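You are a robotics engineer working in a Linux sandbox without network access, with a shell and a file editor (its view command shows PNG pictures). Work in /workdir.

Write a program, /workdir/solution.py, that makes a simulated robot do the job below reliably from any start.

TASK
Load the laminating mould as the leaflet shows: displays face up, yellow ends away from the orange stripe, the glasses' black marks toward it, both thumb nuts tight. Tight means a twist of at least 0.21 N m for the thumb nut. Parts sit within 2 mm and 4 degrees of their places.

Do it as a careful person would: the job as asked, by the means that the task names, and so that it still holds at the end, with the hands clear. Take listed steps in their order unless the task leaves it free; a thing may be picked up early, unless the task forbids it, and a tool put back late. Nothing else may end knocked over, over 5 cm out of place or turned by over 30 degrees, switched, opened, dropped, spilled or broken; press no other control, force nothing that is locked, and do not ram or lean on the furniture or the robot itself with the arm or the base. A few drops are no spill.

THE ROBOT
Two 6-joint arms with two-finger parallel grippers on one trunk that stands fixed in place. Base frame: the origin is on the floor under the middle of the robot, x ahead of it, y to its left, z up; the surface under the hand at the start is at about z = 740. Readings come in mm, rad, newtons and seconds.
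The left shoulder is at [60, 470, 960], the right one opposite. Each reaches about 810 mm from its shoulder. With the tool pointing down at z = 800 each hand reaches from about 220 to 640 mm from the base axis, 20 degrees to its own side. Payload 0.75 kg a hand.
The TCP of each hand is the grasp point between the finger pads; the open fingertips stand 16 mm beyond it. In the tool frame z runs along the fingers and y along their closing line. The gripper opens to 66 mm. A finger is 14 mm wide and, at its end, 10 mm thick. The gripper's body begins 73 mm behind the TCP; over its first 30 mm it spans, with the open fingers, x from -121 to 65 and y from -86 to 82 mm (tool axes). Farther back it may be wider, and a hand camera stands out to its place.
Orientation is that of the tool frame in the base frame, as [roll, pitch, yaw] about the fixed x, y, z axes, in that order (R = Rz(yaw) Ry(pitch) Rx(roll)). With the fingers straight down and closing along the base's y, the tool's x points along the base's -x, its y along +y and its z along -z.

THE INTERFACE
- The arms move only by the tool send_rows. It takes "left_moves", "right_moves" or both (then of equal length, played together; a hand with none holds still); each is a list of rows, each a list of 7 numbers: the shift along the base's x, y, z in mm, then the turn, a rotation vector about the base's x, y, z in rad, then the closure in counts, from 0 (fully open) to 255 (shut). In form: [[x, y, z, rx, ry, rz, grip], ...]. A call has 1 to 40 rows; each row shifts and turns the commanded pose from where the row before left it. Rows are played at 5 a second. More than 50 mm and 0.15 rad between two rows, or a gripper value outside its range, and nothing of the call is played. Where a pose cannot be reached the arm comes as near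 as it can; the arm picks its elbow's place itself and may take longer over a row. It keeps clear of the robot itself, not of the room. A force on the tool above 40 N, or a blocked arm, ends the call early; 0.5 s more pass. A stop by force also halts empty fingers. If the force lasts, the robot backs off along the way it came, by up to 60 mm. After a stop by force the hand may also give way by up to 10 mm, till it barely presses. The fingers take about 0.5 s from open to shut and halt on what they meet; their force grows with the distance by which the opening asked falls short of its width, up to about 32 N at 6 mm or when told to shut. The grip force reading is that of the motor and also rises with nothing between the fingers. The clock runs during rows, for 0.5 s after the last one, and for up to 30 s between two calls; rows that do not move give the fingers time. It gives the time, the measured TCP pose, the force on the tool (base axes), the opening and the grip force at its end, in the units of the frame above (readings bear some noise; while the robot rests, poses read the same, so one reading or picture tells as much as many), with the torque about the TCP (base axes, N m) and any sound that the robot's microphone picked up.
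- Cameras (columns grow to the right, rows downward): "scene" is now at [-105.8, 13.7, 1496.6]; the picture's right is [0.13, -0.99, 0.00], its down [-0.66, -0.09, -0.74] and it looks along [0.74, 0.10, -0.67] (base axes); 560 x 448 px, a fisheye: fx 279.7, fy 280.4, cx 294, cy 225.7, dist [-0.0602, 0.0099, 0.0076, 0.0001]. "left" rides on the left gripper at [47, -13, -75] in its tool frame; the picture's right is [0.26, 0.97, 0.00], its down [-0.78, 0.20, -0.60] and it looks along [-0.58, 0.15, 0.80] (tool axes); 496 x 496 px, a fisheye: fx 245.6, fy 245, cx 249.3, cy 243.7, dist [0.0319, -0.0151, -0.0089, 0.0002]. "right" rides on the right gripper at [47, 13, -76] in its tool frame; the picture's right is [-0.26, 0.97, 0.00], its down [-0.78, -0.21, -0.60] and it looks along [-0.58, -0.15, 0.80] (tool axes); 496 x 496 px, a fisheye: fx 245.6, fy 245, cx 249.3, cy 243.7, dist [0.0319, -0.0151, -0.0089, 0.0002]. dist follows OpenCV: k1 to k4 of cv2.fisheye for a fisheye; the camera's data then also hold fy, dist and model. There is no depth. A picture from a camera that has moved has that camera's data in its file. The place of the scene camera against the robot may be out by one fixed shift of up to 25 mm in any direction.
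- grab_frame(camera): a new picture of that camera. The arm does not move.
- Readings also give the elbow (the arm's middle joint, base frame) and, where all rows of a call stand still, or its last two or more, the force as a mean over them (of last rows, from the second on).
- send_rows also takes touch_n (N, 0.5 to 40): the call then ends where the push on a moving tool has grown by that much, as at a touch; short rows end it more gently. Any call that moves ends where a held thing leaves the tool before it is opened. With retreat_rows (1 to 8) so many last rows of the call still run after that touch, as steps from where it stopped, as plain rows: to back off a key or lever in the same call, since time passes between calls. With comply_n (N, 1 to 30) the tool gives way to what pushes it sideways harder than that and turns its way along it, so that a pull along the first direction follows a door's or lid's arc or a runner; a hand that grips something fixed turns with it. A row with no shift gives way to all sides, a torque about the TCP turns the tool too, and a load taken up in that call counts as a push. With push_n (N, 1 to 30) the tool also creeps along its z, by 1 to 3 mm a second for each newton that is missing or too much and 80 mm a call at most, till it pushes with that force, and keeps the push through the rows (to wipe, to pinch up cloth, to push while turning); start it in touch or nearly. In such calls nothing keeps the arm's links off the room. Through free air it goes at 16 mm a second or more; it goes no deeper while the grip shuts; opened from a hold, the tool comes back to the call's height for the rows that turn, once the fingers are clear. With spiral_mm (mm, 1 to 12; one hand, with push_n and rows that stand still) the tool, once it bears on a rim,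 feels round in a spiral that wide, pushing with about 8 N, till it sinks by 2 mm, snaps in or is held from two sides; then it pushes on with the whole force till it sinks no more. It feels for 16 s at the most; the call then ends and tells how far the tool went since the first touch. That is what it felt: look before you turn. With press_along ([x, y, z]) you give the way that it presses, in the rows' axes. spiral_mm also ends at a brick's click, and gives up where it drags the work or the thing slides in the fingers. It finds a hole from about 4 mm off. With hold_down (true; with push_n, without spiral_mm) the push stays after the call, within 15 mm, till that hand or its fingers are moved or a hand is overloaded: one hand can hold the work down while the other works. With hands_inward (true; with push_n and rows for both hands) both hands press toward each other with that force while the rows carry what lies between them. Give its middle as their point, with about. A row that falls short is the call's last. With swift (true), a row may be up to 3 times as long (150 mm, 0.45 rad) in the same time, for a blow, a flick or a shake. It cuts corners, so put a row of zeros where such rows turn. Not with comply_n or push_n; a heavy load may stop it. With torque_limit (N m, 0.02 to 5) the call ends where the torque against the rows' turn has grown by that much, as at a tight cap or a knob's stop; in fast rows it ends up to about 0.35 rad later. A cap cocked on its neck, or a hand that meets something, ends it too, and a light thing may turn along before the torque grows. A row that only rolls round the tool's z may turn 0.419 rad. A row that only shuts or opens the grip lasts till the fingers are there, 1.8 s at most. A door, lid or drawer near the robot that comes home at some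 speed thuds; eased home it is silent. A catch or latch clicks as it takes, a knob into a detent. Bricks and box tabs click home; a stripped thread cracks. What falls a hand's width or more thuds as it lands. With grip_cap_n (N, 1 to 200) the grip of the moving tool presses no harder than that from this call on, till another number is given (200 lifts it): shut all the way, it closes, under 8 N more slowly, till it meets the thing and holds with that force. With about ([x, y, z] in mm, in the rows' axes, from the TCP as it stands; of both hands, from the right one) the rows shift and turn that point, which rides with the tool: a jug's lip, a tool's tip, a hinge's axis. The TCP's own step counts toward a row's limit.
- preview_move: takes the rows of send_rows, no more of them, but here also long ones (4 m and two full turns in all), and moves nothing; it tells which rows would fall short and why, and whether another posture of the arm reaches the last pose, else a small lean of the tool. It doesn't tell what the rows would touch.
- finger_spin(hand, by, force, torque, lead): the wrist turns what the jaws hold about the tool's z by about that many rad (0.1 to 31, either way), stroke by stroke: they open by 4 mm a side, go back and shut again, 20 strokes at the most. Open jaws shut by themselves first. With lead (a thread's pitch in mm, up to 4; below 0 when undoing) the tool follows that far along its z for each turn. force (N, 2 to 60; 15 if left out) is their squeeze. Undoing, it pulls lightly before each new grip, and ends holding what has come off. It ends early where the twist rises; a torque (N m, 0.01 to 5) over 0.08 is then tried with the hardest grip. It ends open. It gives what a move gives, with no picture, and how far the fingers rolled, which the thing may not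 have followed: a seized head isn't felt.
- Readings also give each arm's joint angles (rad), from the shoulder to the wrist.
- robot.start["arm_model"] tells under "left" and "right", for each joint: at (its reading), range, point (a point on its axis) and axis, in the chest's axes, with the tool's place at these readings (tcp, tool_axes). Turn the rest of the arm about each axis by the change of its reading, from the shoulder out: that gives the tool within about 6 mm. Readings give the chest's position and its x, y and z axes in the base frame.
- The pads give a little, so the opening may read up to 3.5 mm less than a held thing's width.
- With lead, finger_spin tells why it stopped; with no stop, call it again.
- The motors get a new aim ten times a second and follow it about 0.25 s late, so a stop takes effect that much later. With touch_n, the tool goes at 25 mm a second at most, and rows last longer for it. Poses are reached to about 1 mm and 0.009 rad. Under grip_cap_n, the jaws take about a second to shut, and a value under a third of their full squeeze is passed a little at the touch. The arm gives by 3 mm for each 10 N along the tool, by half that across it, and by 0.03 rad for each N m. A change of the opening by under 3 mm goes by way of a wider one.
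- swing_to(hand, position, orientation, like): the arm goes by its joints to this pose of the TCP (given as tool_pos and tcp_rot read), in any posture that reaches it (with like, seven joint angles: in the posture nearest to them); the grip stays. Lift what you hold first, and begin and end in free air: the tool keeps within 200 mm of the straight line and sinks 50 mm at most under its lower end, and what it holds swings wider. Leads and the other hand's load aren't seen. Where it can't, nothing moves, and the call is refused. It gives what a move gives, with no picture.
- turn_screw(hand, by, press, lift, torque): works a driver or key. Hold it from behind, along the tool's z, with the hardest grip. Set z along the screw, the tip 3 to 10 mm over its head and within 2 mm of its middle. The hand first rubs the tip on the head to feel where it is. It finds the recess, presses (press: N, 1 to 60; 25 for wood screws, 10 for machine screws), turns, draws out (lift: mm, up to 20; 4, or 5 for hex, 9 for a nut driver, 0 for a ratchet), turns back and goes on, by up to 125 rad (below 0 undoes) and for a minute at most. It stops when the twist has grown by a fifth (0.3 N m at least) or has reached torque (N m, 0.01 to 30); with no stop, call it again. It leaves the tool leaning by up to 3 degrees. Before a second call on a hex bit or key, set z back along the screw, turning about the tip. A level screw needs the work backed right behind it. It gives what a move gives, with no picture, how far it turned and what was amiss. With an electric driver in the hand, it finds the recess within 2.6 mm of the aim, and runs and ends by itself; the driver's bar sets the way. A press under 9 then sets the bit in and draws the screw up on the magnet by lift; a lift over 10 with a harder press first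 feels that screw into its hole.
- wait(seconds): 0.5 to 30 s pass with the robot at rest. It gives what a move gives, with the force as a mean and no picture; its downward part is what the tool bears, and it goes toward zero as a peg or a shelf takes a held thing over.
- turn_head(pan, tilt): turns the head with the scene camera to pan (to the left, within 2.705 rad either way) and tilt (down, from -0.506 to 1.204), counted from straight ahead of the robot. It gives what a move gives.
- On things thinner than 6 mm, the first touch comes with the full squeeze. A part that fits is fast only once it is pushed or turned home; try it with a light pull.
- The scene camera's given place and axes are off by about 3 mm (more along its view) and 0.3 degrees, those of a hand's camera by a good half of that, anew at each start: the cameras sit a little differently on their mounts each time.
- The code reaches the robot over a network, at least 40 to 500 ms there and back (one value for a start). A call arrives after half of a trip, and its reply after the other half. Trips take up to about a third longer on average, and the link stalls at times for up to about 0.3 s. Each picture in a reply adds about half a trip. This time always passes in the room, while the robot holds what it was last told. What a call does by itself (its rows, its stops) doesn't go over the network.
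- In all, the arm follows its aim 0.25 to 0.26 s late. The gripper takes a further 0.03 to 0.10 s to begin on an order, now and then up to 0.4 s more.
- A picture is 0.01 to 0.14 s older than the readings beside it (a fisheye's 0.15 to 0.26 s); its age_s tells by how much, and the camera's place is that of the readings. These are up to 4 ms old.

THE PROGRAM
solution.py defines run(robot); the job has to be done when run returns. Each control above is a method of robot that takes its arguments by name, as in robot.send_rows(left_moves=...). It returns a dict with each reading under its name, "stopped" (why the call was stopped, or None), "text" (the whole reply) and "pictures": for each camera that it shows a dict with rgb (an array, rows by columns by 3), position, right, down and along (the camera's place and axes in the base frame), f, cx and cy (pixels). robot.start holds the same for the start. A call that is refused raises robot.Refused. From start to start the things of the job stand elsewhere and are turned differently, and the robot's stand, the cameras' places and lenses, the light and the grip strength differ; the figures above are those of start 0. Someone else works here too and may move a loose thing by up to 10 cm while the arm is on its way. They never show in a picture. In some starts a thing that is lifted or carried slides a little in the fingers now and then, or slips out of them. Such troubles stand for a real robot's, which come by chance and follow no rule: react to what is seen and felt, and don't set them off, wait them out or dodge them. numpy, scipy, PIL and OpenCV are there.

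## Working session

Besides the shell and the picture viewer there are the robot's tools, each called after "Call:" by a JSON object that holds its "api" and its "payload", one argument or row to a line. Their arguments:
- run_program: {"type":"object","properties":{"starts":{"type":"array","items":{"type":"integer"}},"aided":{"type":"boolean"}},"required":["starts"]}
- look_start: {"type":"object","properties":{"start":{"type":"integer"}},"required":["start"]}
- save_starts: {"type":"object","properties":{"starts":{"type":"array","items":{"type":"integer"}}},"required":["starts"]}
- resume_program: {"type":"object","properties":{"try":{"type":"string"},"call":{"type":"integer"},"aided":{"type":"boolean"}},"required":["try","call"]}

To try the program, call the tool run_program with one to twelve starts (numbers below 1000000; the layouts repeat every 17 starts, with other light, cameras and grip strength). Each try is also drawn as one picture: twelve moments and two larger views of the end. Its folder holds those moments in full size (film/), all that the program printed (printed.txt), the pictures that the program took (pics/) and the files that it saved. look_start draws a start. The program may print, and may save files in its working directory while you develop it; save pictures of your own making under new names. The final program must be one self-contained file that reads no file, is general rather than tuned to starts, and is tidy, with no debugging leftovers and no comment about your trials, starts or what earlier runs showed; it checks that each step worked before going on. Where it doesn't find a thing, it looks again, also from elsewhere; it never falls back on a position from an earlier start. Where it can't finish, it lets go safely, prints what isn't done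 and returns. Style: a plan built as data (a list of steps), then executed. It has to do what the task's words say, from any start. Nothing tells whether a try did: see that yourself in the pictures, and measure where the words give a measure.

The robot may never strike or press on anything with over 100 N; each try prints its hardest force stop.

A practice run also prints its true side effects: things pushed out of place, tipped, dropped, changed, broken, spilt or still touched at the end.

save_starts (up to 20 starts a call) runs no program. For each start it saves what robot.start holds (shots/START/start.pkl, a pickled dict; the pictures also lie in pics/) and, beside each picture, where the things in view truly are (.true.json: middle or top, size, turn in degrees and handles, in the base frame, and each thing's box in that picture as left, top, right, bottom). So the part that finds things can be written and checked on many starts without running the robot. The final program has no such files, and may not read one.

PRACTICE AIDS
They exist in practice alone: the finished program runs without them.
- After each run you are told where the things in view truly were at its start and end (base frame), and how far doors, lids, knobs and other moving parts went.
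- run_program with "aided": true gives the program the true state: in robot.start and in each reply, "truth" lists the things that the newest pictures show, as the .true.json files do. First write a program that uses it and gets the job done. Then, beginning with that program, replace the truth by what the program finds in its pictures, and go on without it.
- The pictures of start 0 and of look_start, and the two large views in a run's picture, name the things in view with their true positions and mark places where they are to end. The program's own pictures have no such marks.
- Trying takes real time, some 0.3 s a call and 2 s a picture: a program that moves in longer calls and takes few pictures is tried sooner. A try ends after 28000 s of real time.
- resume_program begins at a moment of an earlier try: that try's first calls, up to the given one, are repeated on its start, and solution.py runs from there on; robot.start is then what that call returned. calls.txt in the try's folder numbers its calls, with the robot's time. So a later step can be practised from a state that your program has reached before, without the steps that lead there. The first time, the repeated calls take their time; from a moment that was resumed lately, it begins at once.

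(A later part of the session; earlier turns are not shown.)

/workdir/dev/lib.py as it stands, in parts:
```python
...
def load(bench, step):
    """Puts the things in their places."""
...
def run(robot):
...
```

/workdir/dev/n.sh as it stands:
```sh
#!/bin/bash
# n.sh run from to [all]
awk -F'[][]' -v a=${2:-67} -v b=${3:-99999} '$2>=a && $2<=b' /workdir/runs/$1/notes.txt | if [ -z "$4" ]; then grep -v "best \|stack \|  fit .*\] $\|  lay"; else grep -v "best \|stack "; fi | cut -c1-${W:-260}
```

```bash
cd /workdir/dev && W=150 ./n.sh 021_start27 330 720 | cut -c1-150 | head -150
```

```text
[331] on top [0.83 0.17 0.28 0.28 0.36 0.24] [642.   265.01 740.76]
[331] MOVE gla(641,264,0.7)L 1.4/1.9 l0.30 p0,6,2 =(355,84,30)
[333] cam 4.74
[333] MOVE gla(642,264,-0.1)L* 1.8/2.3 l0.30 p0,6,2 =(355,84,30)
[335] cam 5.22
[337] cam 5.67
[339] cam 5.57
[342] settled 1.97
[343] down 2.50 [-0.99 -0.29  1.92 -0.15  0.24 -0.04] [-0.8, -1.1, 5.3]
[344] closed 57.30 8.50 [-0.56 -0.82  1.16 -0.09  0.23  0.04]
[346] cam 4.68
[346] in hand 56.90 [-0.07  0.21  0.96  3.89 -0.47 -0.7 ] 5.31
[346] MOVE gla(642,265,12.1)LH 0.0/0.4 l0.23 p0,6,1 =(355,84,30)
[349] cam 6.68
[351] cam 5.71
[353] cam 5.80
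[356] settled 1.41
[358] cam 6.10
[360] cam 4.33
[360] lowered 3.50 [-0.08  0.4  -0.41 -1.4  -0.39  0.29] 0.65 1.29 [0.3, -0.4, 0.9]
[363] cam 5.23
[365] cam 5.26
[367] cam 5.36
[368] seat glass [ 0.2   0.36  1.56  0.02 -0.22  0.56] [1.  1.7]
[368] MOVE pla(357,309,-0.1)L 0.0/0.2 p0,0,17 =(358,36,31)
[370] MOVE pla(357,309,-0.1)L* 0.0/0.2 p0,0,17 =(358,36,31)
[373] settled 0.91
[374] down 0 [-0.08  0.07  1.68 -0.16  0.36  0.06] [-0.3, 0.2, -0.6]
[375] closed 19.80 22.70 [-0.11 -0.08  1.35 -0.05  0.22  0.01]
[377] in hand 19.80 [-0.13  0.37  0.95 -0.   -0.03  0.01] 0.00
[377] MOVE pla(354,310,31.3)LH 0.0/0.2 p0,0,16 =(358,36,31)
[381] settled 2.59
[383] lowered 1 [ 0.72  0.46  0.39  0.2  -0.07 -0.04] 0.92 0.75 [0.5, -1.6, -2.1]
[387] seat press plate [ 0.98  0.28 -0.38  0.13 -0.06 -0.06] [ 1.1  -0.12]
[387] MOVE nut(448,-248,-0.1)R 0.0/0.1 p0,0,6 =(364,-67,49)
[390] MOVE nut(448,-247,-0.1)R* 0.0/0.1 p0,0,6 =(364,-67,49)
[394] settled 1.27
[395] down 0 [-0.49 -1.93 -0.2   0.52  0.02  0.15] [-2.2, -0.9, -0.9]
[396] closed 29.30 13.50 [-0.74 -0.53 -0.19  0.12 -0.05  0.08]
[398] in hand 29.30 [-0.11 -0.27 -1.78  2.01 -0.11  0.64] 0.00
[398] MOVE nut(448,-249,22.7)RH 0.0/0.1 l-0.04 p0,0,7 =(364,-67,49)
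[402] settled 1.22
[404] lowered 0 [-0.59 -0.05 -0.57 -0.03  0.37  0.19] 0.60 -0.50 [0.2, 1.3, 5.0]
[407] seat thumb nut [-0.79 -0.3  -0.2  -0.21  1.1   2.88] [0.84 0.  ]
[407] MOVE nut(616,-205,0.0)R 0.2/2.4 l-0.30 p6,0,8 >(337,-14,41)
[409] MOVE nut(616,-205,-0.0)R* 0.2/2.4 l-0.30 p6,0,8 >(317,6,41)
[413] settled 0.56
[414] down 0 [-0.46  0.67 -0.54 -0.08 -0.11  0.07] [-0.4, -0.1, 0.1]
[415] closed 29.50 12.90 [-0.46  0.6  -1.   -0.04  0.    0.07]
[417] in hand 29.50 [ 1.83 -0.27 -3.06 -0.7  -0.42  0.16] 0.00
[417] MOVE nut(618,-205,18.7)RH 0.0/2.2 l-0.29 r0.01 p4,0,11 >(309,-13,41)
[419] settled 0.97
[421] lowered 1.50 [-0.19 -0.59 -1.1   0.02 -0.19 -0.02] 0.63 -1.07 [0.5, 0.8, 2.0]
[424] MOVE nut(309,-13,41.2)L 0.0/0.1 p0,0,6 =(351,140,49)
[427] cam 4.77
[427] MOVE nut(309,-14,41.2)L* 0.0/0.1 p0,0,6 =(351,140,49)
[429] cam 4.05
[432] settled 1.79
[433] down 0 [ 0.43  0.96  0.42 -0.    0.12  0.01] [-1.1, 1.9, -0.6]
[434] closed 27.50 13.10 [-0.69  1.96  0.7  -0.31 -0.22 -0.01]
[436] cam 4.63
[436] in hand 27.50 [-0.03 -0.09  0.95 -0.08  0.96  1.21] 0.00
[436] MOVE nut(309,-14,63.6)LH 0.0/0.1 l0.02 p0,0,5 =(351,140,49)
[438] cam 3.87
[440] settled 1.75
[442] cam 3.91
[442] lowered 0 [-0.45 -0.94  0.3  -0.67  1.21  0.31] 1.05 0.59 [0.1, 0.7, 9.5]
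[445] cam 3.54
[445] seat thumb nut [-0.4  -0.37  0.39 -0.33  1.75  4.29] [0.54 0.72]
[448]   fit mould share 0.35 sup 80 cost 29.18 [ 1.15 -1.39 -0.66 -0.11 -0.21  0.56] BAD
[449] nut [103.8    0.2   48.67] [358.21  36.33] -86.39 settled 0.76
[450] closed 27.30 [ 0.21  0.61 23.14] [0.2, 0.1, 0.4] 0.02
[452] rolled 5.96 0.00 [ 0.22  0.7  22.13] 27.30 [-0.2, -1.2, -0.3] -0.09 None
[457] nut [103.68   0.52  47.09] [357.66  35.94] -86.32 settled 1.24
[458] closed 28.90 [ 0.5   0.81 24.01] [-2.1, -2.0, 0.7] 0.01
[460] rolled 5.96 5.96 [-0.03  0.99 22.78] 28.90 [-0.1, 0.3, 0.5] -0.09 None
[465] nut [103.6    0.65  45.83] [357.27  36.09] -86.41 settled 1.18
[466] closed 28.20 [-0.52  0.4  24.07] [1.4, 0.7, -0.1] 0.01
[468] rolled 5.96 11.91 [-0.08 -0.19 23.09] 27.30 [3.2, 3.1, -0.2] -0.09 None
[473] nut [103.4    0.53  44.72] [357.55  35.83] -86.35 settled 0.66
[474] closed 29.20 [-0.02  0.46 23.86] [1.3, 1.1, -0.8] -0.02
[476] rolled 5.96 17.88 [ 0.4   0.23 23.34] 29.10 [0.2, 0.9, -0.4] -0.11 None
[481] nut [103.19   0.48  43.53] [357.49  35.29] -86.30 settled 1.25
[482] closed 28.30 [-0.97  1.86 23.  ] [-2.7, -1.9, -0.6] 0.03
[484] rolled 5.96 23.83 [-0.72  2.09 21.5 ] 27.00 [-0.6, -1.3, 0.4] -0.09 None
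[489] nut [103.27   0.61  42.34] [357.3   35.32] -86.46 settled 0.29
[490] closed 29.00 [-0.61  1.18 22.94] [1.6, 3.0, -0.1] -0.02
[492] rolled 5.96 29.80 [-0.77  0.73 22.43] 28.80 [0.3, 0.0, -0.6] -0.09 None
[497] nut [103.07   0.49  41.27] [356.38  35.46] -86.37 settled 1.01
[498] closed 27.20 [-1.14 -0.02 24.01] [-0.9, -2.6, -1.0] 0.01
[501] rolled 5.96 35.75 [-1.61  0.05 22.48] 27.20 [2.6, 2.2, -0.6] -0.13 None
[505]   fit press plate share 0.82 sup 691 cost 63.01 [-0.35 -1.84  1.64 -0.08 -1.42  0.37] BAD
[506] nut [102.4    0.2   40.55] [355.75  34.81] -85.27 settled 0.48
[507] closed 29.10 [-0.33  0.27 23.05] [1.8, 0.0, -0.2] 0.03
[508] !! send_rows stopped in row 32 (right hand): the torque grew by the amount asked; the commanded pose is now the measured one []
[508] rolled 2.08 41.72 [-0.17  1.02 22.24] 27.30 [-0.2, -0.1, -0.1] 0.18 stopped in row 32 (right hand): the torque grew by the amount asked; the com
[509] tq -0.30 27.20
[510] tq -0.49 27.50
[513]   fit press plate share 0.58 sup 462 cost 54.37 [-1.35 -2.84  3.55 -0.19 -0.99 -0.29] BAD
[513] home? [102.66  -0.2   38.43]
[516] cam 4.62
[517] nut [-103.43   -0.12   49.28] [357.23  36.84] -86.92 settled 0.52
[518] closed 29.00 [-0.55  0.33 23.83] [2.5, -2.6, 0.4] 0.02
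[520] rolled 5.97 0.00 [-0.04  0.21 22.71] 27.40 [1.7, -0.9, -0.1] -0.13 None
[524] cam 3.32
[524]   fit press plate share 0.72 sup 524 cost 89.48 [-1.52 -1.39  2.69  0.3  -1.32  0.44] BAD
[525] nut [-103.09   -0.27   48.03] [357.15  37.11] -87.00 settled 0.77
[526] closed 29.10 [ 0.1   0.89 22.57] [-0.9, 0.2, -0.2] 0.00
[528] rolled 5.94 5.97 [-0.16  0.29 22.57] 29.30 [1.9, -2.8, -0.4] -0.21 None
[532] cam 5.34
[534] cam 5.64
[536] cam 5.54
[537]   fit press plate share 0.76 sup 548 cost 83.98 [-2.02 -2.46  2.49  0.33 -1.16  0.66] BAD
[538] nut [-103.11   -0.39   47.02] [358.41  37.29] -86.63 settled 1.17
[539] closed 28.00 [-0.45  1.71 23.48] [-0.1, 0.5, 0.0] -0.00
[541] rolled 5.96 11.91 [-1.74  2.44 22.57] 27.10 [-0.4, 0.8, -0.8] -0.28 None
[545] cam 4.83
[545]   fit press plate share 0.76 sup 574 cost 60.10 [-1.89  0.31  2.01  0.2  -1.09  0.37] BAD
[546] nut [-103.36   -0.4    46.09] [357.74  37.23] -86.19 settled 0.57
[547] closed 29.10 [-0.09 -0.07 23.98] [1.4, -0.8, 0.1] 0.04
[548] !! send_rows stopped in row 24 (left hand): the torque grew by the amount asked; the commanded pose is now the measured one []
[548] rolled 3.13 17.88 [-0.39 -0.28 24.45] 27.00 [-0.3, -0.7, 0.8] 0.30 stopped in row 24 (left hand): the torque grew by the amount asked; the comma
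[549] tq -0.14 27.00
[550] tq -0.19 27.00
[551] tq -0.13 27.00
[552] tq -0.25 27.00
[553] tq -0.24 27.00
[554] tq -0.22 27.00
[555] tq -0.19 27.00
[556] tq -0.17 27.00
[557] tq -0.20 27.00
[558] tq -0.15 27.00
[559] tq -0.17 27.00
[560] tq -0.15 27.00
[561] tq -0.19 27.00
[562] tq -0.16 27.00
[563] tq -0.16 27.00
[564] tq -0.17 27.00
[565] tq -0.19 27.00
[566] tq -0.16 27.00
[567] tq -0.21 27.00
[568] tq -0.16 27.00
[569] tq -0.24 27.00
[570] tq -0.20 27.00
[571] tq -0.24 27.00
[572] tq -0.20 27.00
[576] cam 5.54
[578] cam 5.35
[580] cam 5.26
[581]   fit press plate share 0.75 sup 574 cost 48.70 [-1.75 -0.42  1.39  0.21 -0.99 -0.06] BAD
```

```bash
cd /workdir/dev && cat tr.py cmp.py && python cmp.py 021_27 355 390 glass | tail -12 && python cmp.py 021_27 378 520 plate | tail -30
```

```text
"""tr.py run lo hi name: truth in mould frame by call"""
import pickle,sys,numpy as np
np.set_printoptions(precision=1,suppress=True,linewidth=200)
L=pickle.load(open(f'../runs/{sys.argv[1]}/log.pkl','rb')); last=None
for i in range(int(sys.argv[2]),min(int(sys.argv[3])+1,len(L))):
    n,kw,r=L[i]
    tr=r.get('truth') or []
    s=[(t['name'].split()[-1],t['centre'],t['yaw'],t['tilt'],t['foot_top_z'][0]) for t in tr if any(a in t['name'] for a in sys.argv[4:])]
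    h=[k[:-6] for k in kw if k.endswith('_moves')] or [kw.get('hand')]
    x='' if not h[0] else ' gap %.1f F%s'%(r[h[0]+'_finger_gap'],r[h[0]+'_ft_force'])
    print(i,n[:6],x,r.get('stopped') or '',s if str(s)!=last and n=='grab_frame' else '')
    if n=='grab_frame': last=str(s)
"""cmp.py run lo hi kind: believed against true pose of the thing of that kind nearest the camera"""
import pickle,sys
from lib import *
exec(open('aid.py').read().split('def P(')[0])
np.set_printoptions(precision=1,suppress=True,linewidth=200)
L=pickle.load(open(f'../runs/{sys.argv[1].replace("_","_start")}/log.pkl','rb'))
for i in range(int(sys.argv[2]),min(int(sys.argv[3])+1,len(L))):
    n,kw,r=L[i]
    if 'things' not in r: continue
    k=[k for k in KIND.values() if sys.argv[4] in k.name][0]
    T=min((T for nm,T in r['things'] if nm==k.name),key=lambda T:norm(T[:3,3]-apply(r['cam'],[0,0,90])))
    c=apply(T,k.shape.centre); tr=[t for t in r['truth'] if KIND.get(t['name']) is k]
    if tr:
        t=min(tr,key=lambda t:norm(c-t['centre']))
        print(i,'est',c,'err',c-t['centre'],'yaw err %.1f'%np.degrees(wrap(2*(yaw_of(T)-np.radians(t['yaw'])))/2),'tilt est %.1f true %d'%(np.degrees(tilt_of(T)),t['tilt']),'foot',t['foot_top_z'][0]-740)
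360 est [355.8  84.3 773.7] err [1.8 1.3 0.7] yaw err -0.1 tilt est 1.6 true 1 foot 31.0
370 est [355.5  84.  770.8] err [ 1.5  1.  -0.2] yaw err 0.1 tilt est 0.1 true 0 foot 30.0
372 est [355.4  84.  770.8] err [ 1.4  1.  -0.2] yaw err 0.1 tilt est 0.1 true 0 foot 30.0
377 est [355.4  84.  770.8] err [ 1.4  1.  -0.2] yaw err 0.1 tilt est 0.1 true 0 foot 30.0
379 est [355.4  84.  770.8] err [ 1.4  1.  -0.2] yaw err 0.1 tilt est 0.1 true 0 foot 30.0
383 est [355.4  84.  770.8] err [ 1.4  1.  -0.2] yaw err 0.1 tilt est 0.1 true 0 foot 30.0
387 est [355.5  84.  770.8] err [ 1.5  1.  -0.2] yaw err 0.1 tilt est 0.1 true 0 foot 30.0
390 est [361.4 -11.6 770.9] err [ 2.4  2.4 -0.1] yaw err 0.3 tilt est 0.2 true 0 foot 30.0
383 est [357.9  37.  791.2] err [ 1.9  1.  -0.8] yaw err 0.6 tilt est 0.3 true 0 foot 32.0
387 est [358.1  37.3 789.4] err [ 2.1  1.3 -0.6] yaw err 0.5 tilt est 0.2 true 0 foot 31.0
390 est [358.1  36.9 789.8] err [ 2.1  0.9 -0.2] yaw err 0.5 tilt est 0.2 true 0 foot 31.0
393 est [358.1  36.9 789.8] err [ 2.1  0.9 -0.2] yaw err 0.5 tilt est 0.2 true 0 foot 31.0
398 est [358.1  36.9 789.8] err [ 2.1  0.9 -0.2] yaw err 0.5 tilt est 0.2 true 0 foot 31.0
400 est [358.   36.9 789.8] err [ 2.   0.9 -0.2] yaw err 0.6 tilt est 0.2 true 0 foot 31.0
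404 est [358.   36.8 789.8] err [ 2.   0.8 -0.2] yaw err 0.6 tilt est 0.2 true 0 foot 31.0
407 est [358.   36.8 789.8] err [ 2.   0.8 -0.2] yaw err 0.6 tilt est 0.2 true 0 foot 31.0
409 est [358.   36.8 789.8] err [ 2.   0.8 -0.2] yaw err 0.6 tilt est 0.2 true 0 foot 31.0
412 est [358.   36.8 789.8] err [ 2.   0.8 -0.2] yaw err 0.6 tilt est 0.2 true 0 foot 31.0
417 est [358.   36.8 789.8] err [ 2.   0.8 -0.2] yaw err 0.6 tilt est 0.2 true 0 foot 31.0
419 est [357.9  37.  789.9] err [ 1.9  1.  -0.1] yaw err 0.6 tilt est 0.4 true 0 foot 31.0
421 est [357.8  37.1 789.9] err [ 1.8  1.1 -0.1] yaw err 0.6 tilt est 0.4 true 0 foot 31.0
424 est [357.8  37.1 789.9] err [ 1.8  1.1 -0.1] yaw err 0.6 tilt est 0.4 true 0 foot 31.0
427 est [357.8  37.1 789.9] err [ 1.8  1.1 -0.1] yaw err 0.6 tilt est 0.4 true 0 foot 31.0
429 est [357.8  37.1 789.9] err [ 1.8  1.1 -0.1] yaw err 0.6 tilt est 0.4 true 0 foot 31.0
436 est [357.8  37.1 789.9] err [ 1.8  1.1 -0.1] yaw err 0.6 tilt est 0.4 true 0 foot 31.0
438 est [357.8  37.2 789.8] err [ 1.8  1.2 -0.2] yaw err 0.6 tilt est 0.4 true 0 foot 31.0
442 est [357.8  37.2 789.8] err [ 1.8  1.2 -0.2] yaw err 0.6 tilt est 0.4 true 0 foot 31.0
445 est [357.7  37.2 789.8] err [ 1.7  1.2 -0.2] yaw err 0.6 tilt est 0.4 true 0 foot 31.0
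448 est [357.7  37.3 789.7] err [ 1.7  1.3 -0.3] yaw err 0.6 tilt est 0.4 true 0 foot 31.0
456 est [357.3  37.  789.7] err [ 1.3  1.  -0.3] yaw err 0.7 tilt est 0.4 true 0 foot 31.0
464 est [357.   37.2 789.7] err [ 1.   1.2 -0.3] yaw err 0.6 tilt est 0.4 true 0 foot 31.0
472 est [357.4  37.1 789.7] err [ 1.4  1.1 -0.3] yaw err 0.6 tilt est 0.4 true 0 foot 31.0
480 est [357.4  36.7 789.7] err [ 1.4  0.7 -0.3] yaw err 0.7 tilt est 0.3 true 0 foot 31.0
488 est [357.3  36.7 789.7] err [ 2.3  1.7 -0.3] yaw err 0.5 tilt est 0.3 true 0 foot 31.0
496 est [356.4  37.  789.7] err [ 1.4  2.  -0.3] yaw err 0.6 tilt est 0.3 true 0 foot 31.0
505 est [355.8  36.4 789.7] err [-1.2  2.4 -2.3] yaw err 0.7 tilt est 0.3 true 2 foot 30.0
513 est [357.   36.5 789.7] err [-0.   2.5 -4.3] yaw err 1.0 tilt est 0.3 true 3 foot 29.0
516 est [357.4  38.5 789.7] err [ 0.4  4.5 -4.3] yaw err 0.0 tilt est 0.3 true 3 foot 29.0
```

```bash
cd /workdir/dev && ls /workdir/runs/021_start27/ && W=150 ./n.sh 021_start27 580 900 | grep -v 'cam\|tq' | cut -c1-150 | head -60
```

```text
calls.txt
film
film.png
log.pkl
notes.txt
pics
printed.txt
solution.py
[581]   fit press plate share 0.75 sup 574 cost 48.70 [-1.75 -0.42  1.39  0.21 -0.99 -0.06] BAD
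[584] nut [-102.86   -0.62   45.  ] [357.43  38.25] -86.40 settled 1.52
[585] closed 28.00 [-0.66  1.72 22.16] [0.7, -0.1, 0.5] 0.06
[586] !! send_rows stopped in row 4 (left hand): the torque grew by the amount asked; the commanded pose is now the measured one []
[586] rolled 0.34 21.96 [ 0.65  0.7  22.68] 27.00 [1.5, -0.3, 1.1] 0.31 stopped in row 4 (left hand): the torque grew by the amount asked; the command
[613]   fit press plate share 0.77 sup 589 cost 50.49 [-3.42 -0.54  1.37  0.12 -0.95  0.09] BAD
[615] nut [-102.14   -0.99   45.01] [356.97  38.08] -87.01 settled 0.73
[616] closed 29.00 [-0.5  -0.48 22.52] [1.0, -1.6, 0.1] 0.02
[617] !! send_rows stopped in row 6 (left hand): the torque grew by the amount asked; the commanded pose is now the measured one []
[617] rolled 0.63 23.25 [-0.07  0.22 22.53] 26.90 [1.6, -0.6, 0.0] 0.32 stopped in row 6 (left hand): the torque grew by the amount asked; the command
[644]   fit press plate share 0.76 sup 590 cost 46.04 [-3.64 -0.56  1.    0.2  -0.89  0.73] BAD
[644]   fit mould share 0.38 sup 90 cost 8.58 [ 2.19  0.57  0.12 -0.01  0.12  1.23] BAD
[644]   fit mould share 0.39 sup 98 cost 16.37 [-1.44  0.31  0.67  0.17  0.08  0.54] BAD
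[646] nut [-104.32   -0.75   45.24] [357.89  34.74] -86.28 settled 0.70
[647] closed 27.00 [-0.03  0.01 21.73] [1.3, -0.5, 0.7] -0.03
[648] !! send_rows stopped in row 5 (left hand): the torque grew by the amount asked; the commanded pose is now the measured one []
[648] rolled 0.52 24.83 [-0.89 -0.19 21.7 ] 26.90 [1.3, -1.5, 0.5] 0.28 stopped in row 5 (left hand): the torque grew by the amount asked; the command
[682] nut [-104.62   -0.56   44.87] [358.07  35.66] -86.17 settled 1.05
[683] closed 28.40 [-0.5  -0.25 23.58] [-1.5, 2.2, 0.1] -0.09
[684] !! send_rows stopped in row 9 (left hand): the torque grew by the amount asked; the commanded pose is now the measured one []
[684] rolled 1.06 26.30 [-0.55  0.15 23.58] 27.00 [0.5, 1.1, 0.0] 0.29 stopped in row 9 (left hand): the torque grew by the amount asked; the commande
[700] home? [-104.75   -0.55   44.5 ]
[700] TROUBLE the thumb nut jams before it is home
[709] nut [-105.12   -0.29   44.01] [358.27  34.88] -86.01 settled 1.37
[710] closed 27.90 [-0.06 -0.34 22.31] [-0.7, 0.2, -0.1] -0.06
[711] !! send_rows stopped in row 8 (left hand): the torque grew by the amount asked; the commanded pose is now the measured one []
[711] rolled 0.78 27.85 [-5.22 -2.27 22.25] 27.70 [1.9, -3.7, 0.6] 0.09 stopped in row 8 (left hand): the torque grew by the amount asked; the command
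[725] !! send_rows stopped in row 3 (left hand): the held thing left the tool; the commanded pose is now the measured one []
[743]   fit mould share 0.38 sup 92 cost 14.22 [-0.96  0.44 -0.2   0.2   0.    0.48] BAD
[745] nut [-105.27   -0.49   44.01] [357.69  36.6 ] -86.39 settled 0.83
[746] closed 27.80 [ 0.35  0.48 20.69] [0.3, -0.9, -0.6] -0.04
[747] !! send_rows stopped in row 3 (left hand): the torque grew by the amount asked; the commanded pose is now the measured one []
[747] rolled 0.09 29.59 [ 0.04  0.5  20.68] 28.50 [0.7, -1.6, 0.4] 0.08 stopped in row 3 (left hand): the torque grew by the amount asked; the command
[757]   fit mould share 0.33 sup 76 cost 35.26 [-0.75  1.04 -1.22  0.31  0.11  0.49] BAD
[757] home? [-105.36   -0.61   43.65]
[759] END cpu 137.60
```

```bash
cd /workdir/dev && cat > nutz.py <<'E'
"""nutz.py run...: true plate and nut heights while tightening"""
import pickle,sys,glob,numpy as np
for d in sorted(sum([glob.glob(f'../runs/{a}*') for a in sys.argv[1:]],[])):
    try: L=pickle.load(open(d+'/log.pkl','rb'))
    except Exception: continue
    out=[];last=None
    for i,(n,kw,r) in enumerate(L):
        if n!='grab_frame': continue
        tr=r.get('truth') or []
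        p=[t for t in tr if 'plate' in t['name']]; nu=sorted([t for t in tr if 'nut' in t['name'] and t['centre'][2]>780],key=lambda t:t['centre'][1])
        if p and len(nu)==2 and min(t['centre'][2] for t in nu)<792:
            s='%d:p%d/%d n%d,%d'%(i,p[0]['centre'][2]-740,p[0]['tilt'],*(t['centre'][2]-740 for t in nu))
            if s.split(':')[1]!=last: out.append(s); last=s.split(':')[1]
    print(d[-11:],' | '.join(out))
E
python nutz.py 021 020 | cut -c1-420
```

```text
020_start17 516:p50/0 n57,51 | 519:p50/0 n57,49
020_start19 340:p50/0 n57,49 | 416:p50/0 n57,51 | 425:p50/0 n57,50 | 437:p50/0 n57,49 | 448:p50/0 n56,49 | 458:p50/0 n54,49 | 466:p50/0 n53,49 | 474:p50/0 n52,49 | 482:p50/0 n51,49 | 491:p50/0 n50,49 | 514:p50/0 n49,49
020_start20 
020_start21 597:p50/0 n57,51 | 600:p50/0 n57,49 | 670:p50/0 n57,51 | 679:p50/0 n57,50 | 689:p50/0 n57,49 | 700:p50/0 n56,49 | 708:p50/0 n54,49 | 716:p50/0 n53,49 | 724:p50/0 n52,49 | 732:p50/0 n51,49 | 740:p50/0 n50,49 | 763:p50/0 n49,49
020_start22 
020_start23 
020_start24 422:p50/0 n57,50 | 425:p50/0 n57,49 | 512:p50/0 n51,58 | 520:p50/0 n50,58 | 543:p50/0 n49,58 | 554:p50/0 n49,57 | 562:p50/0 n49,56 | 570:p50/0 n49,54 | 578:p50/0 n49,53 | 586:p50/0 n49,52 | 594:p50/0 n49,51 | 603:p50/0 n49,50 | 614:p50/0 n49,49
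020_start25 
021_start18 494:p50/0 n51,58 | 503:p50/0 n50,58 | 517:p50/0 n49,58 | 528:p50/0 n49,57 | 537:p50/0 n49,56 | 547:p50/0 n49,54 | 557:p50/0 n49,53 | 569:p50/0 n49,52 | 579:p50/0 n49,51 | 588:p50/0 n49,50 | 599:p50/0 n49,49
021_start26 
021_start27 421:p50/0 n57,51 | 424:p50/0 n57,49 | 488:p50/0 n51,58 | 496:p50/0 n50,58 | 505:p52/2 n49,58 | 513:p54/3 n48,59 | 524:p53/2 n48,57 | 532:p53/2 n48,56 | 545:p52/2 n48,54 | 613:p52/1 n48,54 | 644:p52/1 n48,53
021_start28 475:p50/0 n57,50 | 478:p50/0 n57,49 | 549:p50/0 n57,51 | 560:p50/0 n57,50 | 571:p50/0 n57,49 | 583:p50/0 n56,49 | 591:p50/0 n54,49 | 600:p50/0 n53,49 | 609:p50/0 n52,49 | 618:p50/0 n51,49 | 626:p50/0 n50,49 | 635:p50/0 n49,49
021_start29 
021_start32 426:p50/0 n57,49 | 501:p50/0 n57,51 | 510:p50/0 n57,50 | 533:p50/0 n57,49 | 545:p50/0 n56,49 | 553:p50/0 n55,49 | 561:p50/0 n53,49 | 569:p50/0 n52,49 | 577:p50/0 n51,49 | 585:p50/0 n50,49 | 596:p50/0 n49,49
021_start33 638:p50/0 n57,50 | 641:p50/0 n57,49 | 704:p50/0 n51,58 | 712:p50/0 n50,58 | 745:p50/0 n49,58 | 765:p50/0 n49,57 | 773:p50/0 n49,56 | 782:p50/0 n49,54 | 790:p50/0 n49,53 | 803:p50/0 n49,52 | 811:p50/0 n49,51 | 821:p50/0 n49,50 | 832:p50/0 n49,49
021_start34 409:p50/0 n57,49 | 483:p50/0 n57,51 | 492:p50/0 n57,50 | 501:p50/0 n57,49 | 512:p50/0 n56,49 | 520:p50/0 n54,49 | 528:p50/0 n53,49 | 536:p50/0 n52,49 | 544:p50/0 n51,49 | 552:p50/0 n50,49 | 561:p50/0 n49,49
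021_start39 497:p50/0 n57,51 | 506:p50/0 n57,50 | 517:p50/0 n57,49 | 527:p50/0 n56,49 | 536:p50/0 n55,49 | 544:p50/0 n53,49 | 552:p50/0 n52,49 | 560:p50/0 n51,49 | 568:p50/0 n50,49 | 580:p50/0 n49,49
021_start42 457:p50/0 n57,51 | 466:p50/0 n57,50 | 476:p50/0 n57,49 | 488:p50/0 n56,49 | 497:p50/0 n54,49 | 507:p50/0 n53,49 | 517:p50/0 n52,49 | 525:p50/0 n51,49 | 533:p50/0 n50,49 | 542:p50/0 n49,49
```

```bash
cd /workdir/runs && for d in 020_start19 020_start21 020_start24 021_start*; do echo -n "$d: "; grep 'rolled' $d/notes.txt | grep stopped | awk '{printf "%.1f(%s) ", $3+$4, $1}'; grep 'home?' $d/notes.txt | sed 's/.*home? //' | tr '\n' ' '; echo; done
```

```text
020_start19: 44.9([429]) 39.6([495]) [-103.07    0.58   42.24] [103.77   1.04  41.24] 
020_start21: 45.2([683]) 39.6([744]) [-103.25   -0.11   40.71] [104.49  -0.68  40.68] 
020_start24: 39.5([524]) 45.9([607]) [103.73   0.33  39.81] [-103.34   -0.93   40.04] 
021_start18: 40.9([508]) 46.6([592]) [103.84  -0.82  41.01] [-103.58   -0.45   41.13] 
021_start26: 
021_start27: 43.8([508]) 21.0([548]) 22.3([586]) 23.9([617]) 25.3([648]) 27.4([684]) 28.6([711]) 29.7([747]) [102.66  -0.2   38.43] [-104.75   -0.55   44.5 ] [-105.36   -0.61   43.65] 
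021_start28: 45.9([565]) 39.5([630]) [-102.8    -0.33   40.74] [103.85   0.56  42.15] 
021_start29: 
021_start30: 
021_start31: 
021_start32: 45.4([514]) 40.4([589]) [-102.86    0.29   40.82] [103.72   0.99  41.3 ] 
021_start33: 39.9([717]) 41.1([749]) 46.0([826]) [103.14   0.77  42.08] [-103.33   -0.38   40.94] 
021_start34: 45.1([496]) 39.5([556]) [-103.17   -0.64   41.26] [104.6   -0.17  40.75] 
021_start39: 45.7([510]) 41.2([573]) [-102.97    0.19   41.87] [103.75   0.13  40.74] 
021_start42: 45.1([471]) 40.1([537]) [-102.8    -0.43   41.48] [104.9    0.09  40.08] 
```

```bash
cd /workdir/dev && python tr.py 021_start27 495 516 plate nut glass display pad| cut -c1-520
```

```text
495 send_r  gap 66.2 F[-1.4, -1.4, 0.0]  
496 grab_f   [('pad', [353.0, 83.0, 766.0], 93.0, 0, 764.0), ('pad', [360.0, -13.0, 766.0], 93.0, 0, 764.0), ('display', [360.0, -14.0, 769.0], -87.0, 0, 768.0), ('display', [353.0, 83.0, 769.0], -87.0, 0, 768.0), ('glass', [354.0, 83.0, 771.0], -86.0, 0, 770.0), ('glass', [359.0, -14.0, 771.0], -87.0, 0, 770.0), ('plate', [355.0, 35.0, 790.0], 93.0, 0, 771.0), ('nut', [351.0, 138.0, 798.0], 128.0, 0, 790.0), ('nut', [362.0, -69.0, 790.0], 12.0, 0, 782.0)]
497 send_r  gap 66.2 F[0.3, -0.8, -0.6]  
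498 send_r  gap 27.2 F[-0.9, -2.6, -1.0]  
499 send_r  gap 27.2 F[0.3, 0.5, 0.2]  
500 send_r  gap 27.2 F[3.9, 2.7, -0.1]  
501 send_r  gap 27.2 F[2.6, 2.2, -0.6]  
502 send_r  gap 66.0 F[1.6, 1.0, -0.1]  
503 send_r  gap 66.0 F[3.0, 3.6, -0.3]  
504 send_r  gap 66.0 F[0.1, 0.0, 0.9]  
505 grab_f   [('pad', [353.0, 83.0, 766.0], 93.0, 0, 764.0), ('pad', [360.0, -13.0, 766.0], 93.0, 0, 764.0), ('display', [360.0, -14.0, 769.0], -87.0, 1, 767.0), ('display', [353.0, 83.0, 769.0], -87.0, 0, 768.0), ('glass', [354.0, 83.0, 771.0], -86.0, 0, 770.0), ('glass', [360.0, -14.0, 771.0], -87.0, 1, 770.0), ('plate', [357.0, 34.0, 792.0], 94.0, 2, 770.0), ('nut', [351.0, 138.0, 798.0], 128.0, 0, 790.0), ('nut', [362.0, -69.0, 789.0], 39.0, 0, 780.0)]
506 send_r  gap 66.0 F[0.9, 1.1, 0.2]  
507 send_r  gap 29.1 F[1.8, 0.0, -0.2]  
508 send_r  gap 27.3 F[-0.2, -0.1, -0.1] stopped in row 32 (right hand): the torque grew by the amount asked; the commanded pose is now the measured one 
509 send_r  gap 27.2 F[0.4, -0.8, -0.7]  
510 send_r  gap 27.5 F[0.7, -0.9, -1.2]  
511 send_r  gap 65.9 F[-0.9, -0.9, -0.2]  
512 send_r  gap 65.9 F[-1.0, -1.2, -0.5]  
513 grab_f   [('pad', [353.0, 83.0, 766.0], 93.0, 0, 764.0), ('pad', [360.0, -13.0, 766.0], 93.0, 0, 764.0), ('display', [360.0, -14.0, 769.0], -87.0, 0, 768.0), ('display', [353.0, 83.0, 769.0], -87.0, 0, 768.0), ('glass', [354.0, 83.0, 771.0], -86.0, 0, 770.0), ('glass', [359.0, -14.0, 771.0], -87.0, 0, 770.0), ('plate', [357.0, 34.0, 794.0], 93.0, 3, 769.0), ('nut', [351.0, 138.0, 799.0], 128.0, 3, 790.0), ('nut', [362.0, -69.0, 788.0], -53.0, 0, 780.0)]
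514 send_r  gap 65.9 F[0.3, 1.3, 0.1]  
515 send_r  gap 65.9 F[0.4, -0.3, -1.6]  
516 grab_f   
```

```bash
cd /workdir/dev && cat shv.py && python shv.py 021 | cut -c1-230
```

```text
import re,glob,sys,numpy as np
V=lambda l:np.array(re.findall(r'-?\d+\.?\d*',l[l.index('[',5):]),float)
for run in sys.argv[1].split(','):
  for d in sorted(glob.glob(f'../runs/{run}_start*')):
    for l in open(d+'/notes.txt'):
        if 'SHOVE' in l: mv=l.strip().replace('MOVE ','').replace('SHOVE','')
        if ' pressed ' in l: p=V(l)
        if ' drawn ' in l: q=V(l)
        if ' shoved ' in l: s=V(l); print(d[-2:],mv,'Fz %.0f %.0f'%(p[8],q[8]),'lag %.0f'%np.hypot(*q[:2]),'off',s[[0,1,5]].round().astype(int))
18 [270] dis(663,382,-0.8)L* 4.4[7,-33,15]g66 Fz 2 2 lag 4 off [-5 -9 -9]
27 [307] gla(638,262,-0.2)L* 3.8[7,12,7]g66 Fz 3 4 lag 4 off [ 7  4 -6]
30 [274] gla(502,16,12.9)L* 4.9[-21,-22,0]g66 Fz 4 -1 lag 5 off [ 16 -16  -2]
30 [283] gla(495,11,10.0)L* 5.2[-15,-29,0]g66 Fz 3 0 lag 1 off [ 3 -1 -1]
31 [177] pad(625,191,6.3)L* 3.0[-49,-1,-24]g66 Fz 5 -0 lag 6 off [-26 -35  26]
31 [187] pad(620,191,6.2)L* 4.0[-47,-9,-15]g66 Fz 2 -1 lag 7 off [-26 -34  13]
31 [198] pad(614,188,6.9)L* 4.7[-32,5,-17]g66 Fz 5 -2 lag 5 off [-23 -17  16]
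31 [210] pad(610,189,7.2)L* 5.7[-29,3,-18]g66 Fz 4 -2 lag 5 off [-20 -17  16]
31 [222] pad(608,188,7.7)L* 6.6[-36,-6,-13]g66 Fz 4 -0 lag 6 off [-18 -27  11]
31 [299] dis(570,-82,12.1)R* 5.0[-35,0,-16]g66 Fz 4 0 lag 6 off [ 2 -3  0]
32 [230] dis(658,162,6.2)L* 3.4[-45,5,11]g66 Fz 4 -3 lag 2 off [ 44 -12 -15]
32 [245] dis(657,162,5.2)L* 4.4[-48,11,5]g66 Fz 4 -3 lag 3 off [ 43 -14  -8]
32 [255] dis(657,162,5.4)L* 5.4[-51,9,2]g66 Fz 4 -2 lag 3 off [ 46 -16   0]
32 [268] dis(657,162,6.0)L* 6.4[-47,4,4]g66 Fz 3 -1 lag 5 off [39 -8  4]
32 [336] gla(639,314,9.5)L* 2.3[-25,24,-1]g66 Fz 4 -1 lag 5 off [12 -8  4]
33 [205] dis(632,-27,11.2)R* 6.4[-32,-27,-30]g60 Fz 3 2 lag 1 off [-18 -36  21]
33 [252] dis(630,-27,10.0)R* 6.4[-47,-2,-21]g66 Fz 4 3 lag 2 off [-38 -14  18]
33 [281] dis(631,-27,10.7)R* 6.5[-25,-22,-22]g60 Fz 4 -2 lag 3 off [-27 -29  23]
33 [292] dis(636,-29,6.3)R* 7.4[-38,-3,-31]g60 Fz 1 2 lag 2 off [-26 -15  27]
33 [314] dis(629,-28,7.3)R* 8.3[-23,-23,-26]g60 Fz 1 4 lag 3 off [-24 -31  27]
33 [342] dis(630,-26,10.6)R* 6.4[-37,0,-29]g60 Fz 2 4 lag 1 off [-34 -16  28]
33 [359] dis(630,-28,10.8)R* 7.1[-38,-4,-30]g60 Fz 3 4 lag 2 off [-37 -23  30]
33 [376] dis(630,-28,11.0)R* 8.6[-36,-32,-22]g66 Fz 5 0 lag 1 off [-33 -38  25]
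33 [393] dis(629,-28,10.9)R* 9.6[-30,5,-23]g60 Fz 3 4 lag 4 off [-26  -8  12]
33 [404] dis(629,-28,10.9)R* 10.2[-36,-1,-27]g60 Fz 4 4 lag 0 off [-31  -3  26]
33 [425] dis(629,-29,11.1)R* 11.0[-28,-23,-27]g60 Fz 3 2 lag 4 off [-26 -32  29]
33 [436] dis(629,-29,10.9)R* 12.3[-36,-20,-26]g60 Fz 4 1 lag 5 off [-28 -33  25]
33 [456] dis(629,-29,11.0)R* 12.2[-40,2,-25]g60 Fz 2 4 lag 4 off [-34 -10  21]
33 [470] dis(624,-29,10.7)R* 13.7[-17,-27,-23]g60 Fz 2 -1 lag 3 off [ -3 -24  21]
33 [481] dis(618,-36,12.7)R* 14.6[-18,-7,-15]g60 Fz 5 1 lag 3 off [-15 -14  13]
34 [266] gla(593,-135,10.5)R* 3.3[-35,-30,0]g66 Fz 4 -1 lag 4 off [30  2  0]
34 [277] dis(580,-42,6.9)R* 4.4[-26,34,6]g60 Fz 3 -1 lag 9 off [11  9 -1]
34 [327] gla(582,-146,11.3)R* 3.8[-24,-12,0]g66 Fz 4 -1 lag 6 off [20 -3  2]
39 [239] gla(621,-158,14.2)R* 4.3[-45,-27,0]g66 Fz 2 -2 lag 3 off [-11   1  28]
39 [306] gla(622,-119,9.4)R* 3.4[-34,-20,15]g66 Fz 4 -1 lag 5 off [ 27 -20 -10]
39 [318] gla(616,-121,10.3)R* 4.1[-22,-12,16]g66 Fz 3 0 lag 5 off [ 16 -17 -12]
```

```bash
cd /workdir && cat src/25_parts.py | head -120; cat dev/snap.py dev/top.py
```

```text
# ---------------------------------------------------------------- the parts (mm; z = 0 is the underside)

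# The mould's x runs along its long side, its y toward the orange stripe.
DECK, BED, BAY, PIN_Y, STUD_X = 14.0, 24.0, 48.0, 70.35, 104.0
THREAD, HOME, PITCH = 49.0, 41.0, 1.25      # the heights at which a nut's thread takes and at which it is home


def mould_shape():
    solids = [Solid(rect(-119, 119, -84.2, 84.2), 3.3, DECK, cue=BLUE)]
    for side in (-1, 1):
        x = side * BAY
        solids.append(Solid(rect(x - 24.9, x + 24.9, -55.9, 55.9), DECK, BED))
        solids.append(Solid(disc(side * STUD_X, 0, 3.95), DECK, 52.5, edges="rim side foot"))
        for pin in itertools.product((x - 22, x + 22), (-PIN_Y, PIN_Y)):
            solids.append(Solid(disc(*pin, 2.95, 12), DECK, 22.5, edges="side foot"))
            solids.append(Solid(disc(*pin, 2.95, 12), 22.5, 26.5, disc(*pin, 1.2, 12), edges="side rim"))
    return Shape(solids, drawn(rect(-119, 119, 79, 84.2), DECK, YELLOW, [0]))


def guide_shape():
    """The origin lies between the two holes; the arms point along y."""
    solids = [Solid(rect(-37, 37, -7, 7.2), 0, 18.6, cue=LIGHT),
              Solid(rect(-29.4, 29.4, 2.8, 7.2), 18.6, 21.6, rect(-29.4, 29.4, 2.8, 3.55))]
    for side in (-1, 1):
        arm, ridge = (rect(*sorted((side * inner, side * 37)), 7.2, 21.1) for inner in (29.4, 31.8))
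        solids += [Solid(arm, 0, 18.6, cue=LIGHT), Solid(arm, 18.6, 21.7, ridge, cue=LIGHT)]
    return Shape(solids, drawn(disc(-22, 0, 3.43), 18.6, DARK) + drawn(disc(22, 0, 3.43), 18.6, DARK), step=1.5)


def plate_shape():
    solids = [Solid(rect(-118, 118, -62, 62), 5, 10, cue=BLUE, edges="top side"),
              Solid(rounded(9.6, 31.4, 2, 2), 10, 37.3, edges="rim foot", cue=DARK)]
    solids += [Solid(rect(x - 27, x + 27, -54, 54), 0, 5, edges="") for x in (-BAY, BAY)]
    return Shape(solids, drawn(disc(-STUD_X, 0, 4.84), 10) + drawn(disc(STUD_X, 0, 4.84), 10))


def nut_shape():
    solids = [Solid(disc(0, 0, 14.88, 12), 4.7, 16, cue=YELLOW), Solid(disc(0, 0, 6.5, 12), 0, 4.7, edges="")]
    return Shape(solids, drawn(disc(0, 0, 4.5, 12), 16, DARK), step=1.5)


def rest_shape():
    ribs = [Solid(rect(x - 16.5, x + 16.5, -45, 45), 3.5, 11) for x in 88.5 * (np.arange(6) - 2.5)]
    return Shape([Solid(rect(-258, 258, -55, 55), 0, 3.5, cue=BLUE, edges="top")] + ribs, step=3.0)


def pad_shape():
    return Shape([Solid(SHEET, 0, 4, edges="rim foot", cue=RED)], step=1.5)


def display_shape():
    """The yellow end lies toward -y."""
    marks = drawn(rounded(28, 62.3, 5.3), 2, DARK) + drawn(rect(-15.3, 15.3, -62.4, -54.8), 2, YELLOW)
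    return Shape([Solid(SHEET, 0, 2, edges="")], marks + drawn(disc(0, 55.5, 2.1, 8), 2, LIGHT), step=1.5)


def glass_shape():
    """The black mark lies toward +y."""
    marks = drawn(rect(-25.6, 25.6, -50.3, 50.5), 1, DARK) + drawn(rect(-6.7, 6.7, 55.6, 58), 1, DARK)
    return Shape([Solid(SHEET, 0, 1, edges="rim", cue=LIGHT)], marks, step=1.5)


def board_shape():
    """A leaflet board. Its foot runs along x and it leans back toward y."""
    foot = rect(-211, 211, 0, 2)
    return Shape([Solid(foot, 2, 265, foot + [0, 147], edges="top side")], drawn(foot, 2, LIGHT, [0]), step=5.0)


def swatch(x, y, z, cue, contrast, beside):
    """A mark that tells one end from the other: points on it, points beside it, and how they differ."""
    on = np.array([[u, y, z] for u in x])
    return on, on + beside, MIXES[cue] / contrast


@dataclass(eq=False)
class Kind:
    name: str
    shape: Shape
    count: int
    level: float            # the height of the edges by which it is found
    turned: tuple           # the range of turns in which it has to be sought
    mark: tuple = None      # what tells one end from the other

    @property
    def height(self):
        return self.shape.corners[:, 2].max()

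    @property
    def big(self):
        return self.shape.radius > 100

    def tracked(self):
        """The shape by which a thing is followed once it is found. A white one may be darker than what is behind it."""
        shape = copy.copy(self.shape)
        shape.cue = np.where((shape.cue == LIGHT) & (self is GUIDE), ANY, shape.cue)
        return shape


SHEET, ANY_WAY, EITHER_WAY = rounded(29, 63, 6.4), (0, 2 * np.pi), (0, np.pi)
BOARD = Kind("leaflet", board_shape(), 2, 2.0, (-1.9, -1.25))
REST = Kind("sheet rest", rest_shape(), 1, 7.0, EITHER_WAY)
MOULD = Kind("mould", mould_shape(), 1, DECK, ANY_WAY, swatch(range(-110, 111, 20), 81.6, DECK, RED, 20, (0, -12, 0)))
GUIDE = Kind("end guide", guide_shape(), 4, 18.6, ANY_WAY)
PAD = Kind("pad", pad_shape(), 2, 4.0, EITHER_WAY)
DISPLAY = Kind("display", display_shape(), 2, 2.0, ANY_WAY, swatch(range(-12, 13, 4), -58.6, 2, YELLOW, 60, (0, 9, 0)))
GLASS = Kind("glass", glass_shape(), 2, 1.0, EITHER_WAY, swatch(range(-4, 5, 2), 56.8, 1, DARK, 50, (14, 0, 0)))
PLATE = Kind("press plate", plate_shape(), 1, 10.0, EITHER_WAY)
NUT = Kind("thumb nut", nut_shape(), 2, 16.0, (0, np.pi / 6))
SHEETS = (PAD, DISPLAY, GLASS)
HALF_TURN = flat(0, 0, 0, np.pi)
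"""snap.py RUN call[,call]: replays and stores the Bench as it is when that call is about to be made; load(run,call) gives it under lib."""
import pickle,sys,numpy as np,functools
from replay import *
NAMES='BOARD REST MOULD GUIDE PAD DISPLAY GLASS PLATE NUT'.split()
def full(run): return run if 'start' in run else run.replace('_','_start')
def snapshot(run,call):
    import lib
    class U(pickle.Unpickler):
        def find_class(s,m,n): return super().find_class('lib' if m=='sol' else m,n)
        def persistent_load(s,p):
            if p[0]=='robot': return None
            k=getattr(lib,p[1]); return k if p[0]=='kind' else k.shape if p[0]=='shape' else k.tracked
    if not hasattr(lib,'note'): lib.note=lambda *a:None
    lib.D6=np.array([1,1,1,57.3,57.3,57.3])
    exec(open('rec.py').read().split('class _Rec')[0],lib.__dict__)
    return U(open(f'/workdir/cache/s_{full(run)}_{call}.pkl','rb')).load()
if __name__=='__main__':
    run=full(sys.argv[1]); calls=sorted(map(int,sys.argv[2].split(',')))
    G,R=program(run,stop=calls[-1]+1); box=[]
    init=G['Bench'].__init__
    def i2(s,r): box.append(s); init(s,r)
    G['Bench'].__init__=i2
    class P(pickle.Pickler):
        def persistent_id(s,o):
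            if isinstance(o,(Replay,Tap)): return ('robot',)
            for n in NAMES:
                k=G[n]
                if o is k: return ('kind',n)
                if o is k.shape: return ('shape',n)
                if o is k.tracked: return ('tracked',n)
    if len(sys.argv)>3:
        def d2(bench,views,kinds,low=None,high=None,_d=G['discover']):
            if len(R.log)>=calls[0]:
                bench.views=views,low,high; P(open(f'/workdir/cache/s_{run}_{calls[0]}.pkl','wb')).dump(bench); print('saved views',len(R.log)); raise End()
            return _d(bench,views,kinds,*([low,high] if low is not None else []))
        G['discover']=d2; R.stop=len(R.full)
    class Tap:
        start=R.start; Refused=R.Refused
        def __getattr__(s,name):
            def call(**kw):
                if len(R.log) in calls and len(sys.argv)<4:
                    P(open(f'/workdir/cache/s_{run}_{len(R.log)}.pkl','wb')).dump(box[0]); print('saved',len(R.log))
                return getattr(R,name)(**kw)
            return call
    try: G['run'](Tap())
    except End: pass
"""plan view of a Bench -> pics/a.png"""
import cv2,numpy as np,lib
def top(B,extra=(),name='/workdir/pics/a.png',k=1.0):
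    g=B.ground().maps[0]-740
    im=cv2.applyColorMap(np.uint8(np.clip(g*5,0,255)),cv2.COLORMAP_VIRIDIS)
    X,Y=np.meshgrid(np.arange(900)+50,np.arange(1700)-850,indexing='ij')
    if B.top is not None:
        bare=B.top.bare(np.dstack([X,Y])); im[~bare]=im[~bare]//2+[0,0,50]
    P=lambda p:(int(p[1]+850),int(p[0]-50))
    for a in B.arms:
        for r in (590,740): cv2.circle(im,P(a.linkage.shoulder),r,(160,160,160),1)
    for t in B.things:
        if t.kind in lib.SHEETS: cv2.polylines(im,[np.array([P(p) for p in lib.apply(t.T,lib.at_height(lib.SHEET,0))])],True,{lib.PAD:(0,0,255),lib.DISPLAY:(0,255,255),lib.GLASS:(255,255,255)}[t.kind],1)
    for T,c in extra: cv2.polylines(im,[np.array([P(p) for p in lib.apply(T,lib.at_height(lib.SHEET,0))])],True,c,1)
    cv2.imwrite(name,cv2.resize(im[150:760,280:1450][::-1,::-1],None,fx=k,fy=k,interpolation=cv2.INTER_AREA))
```

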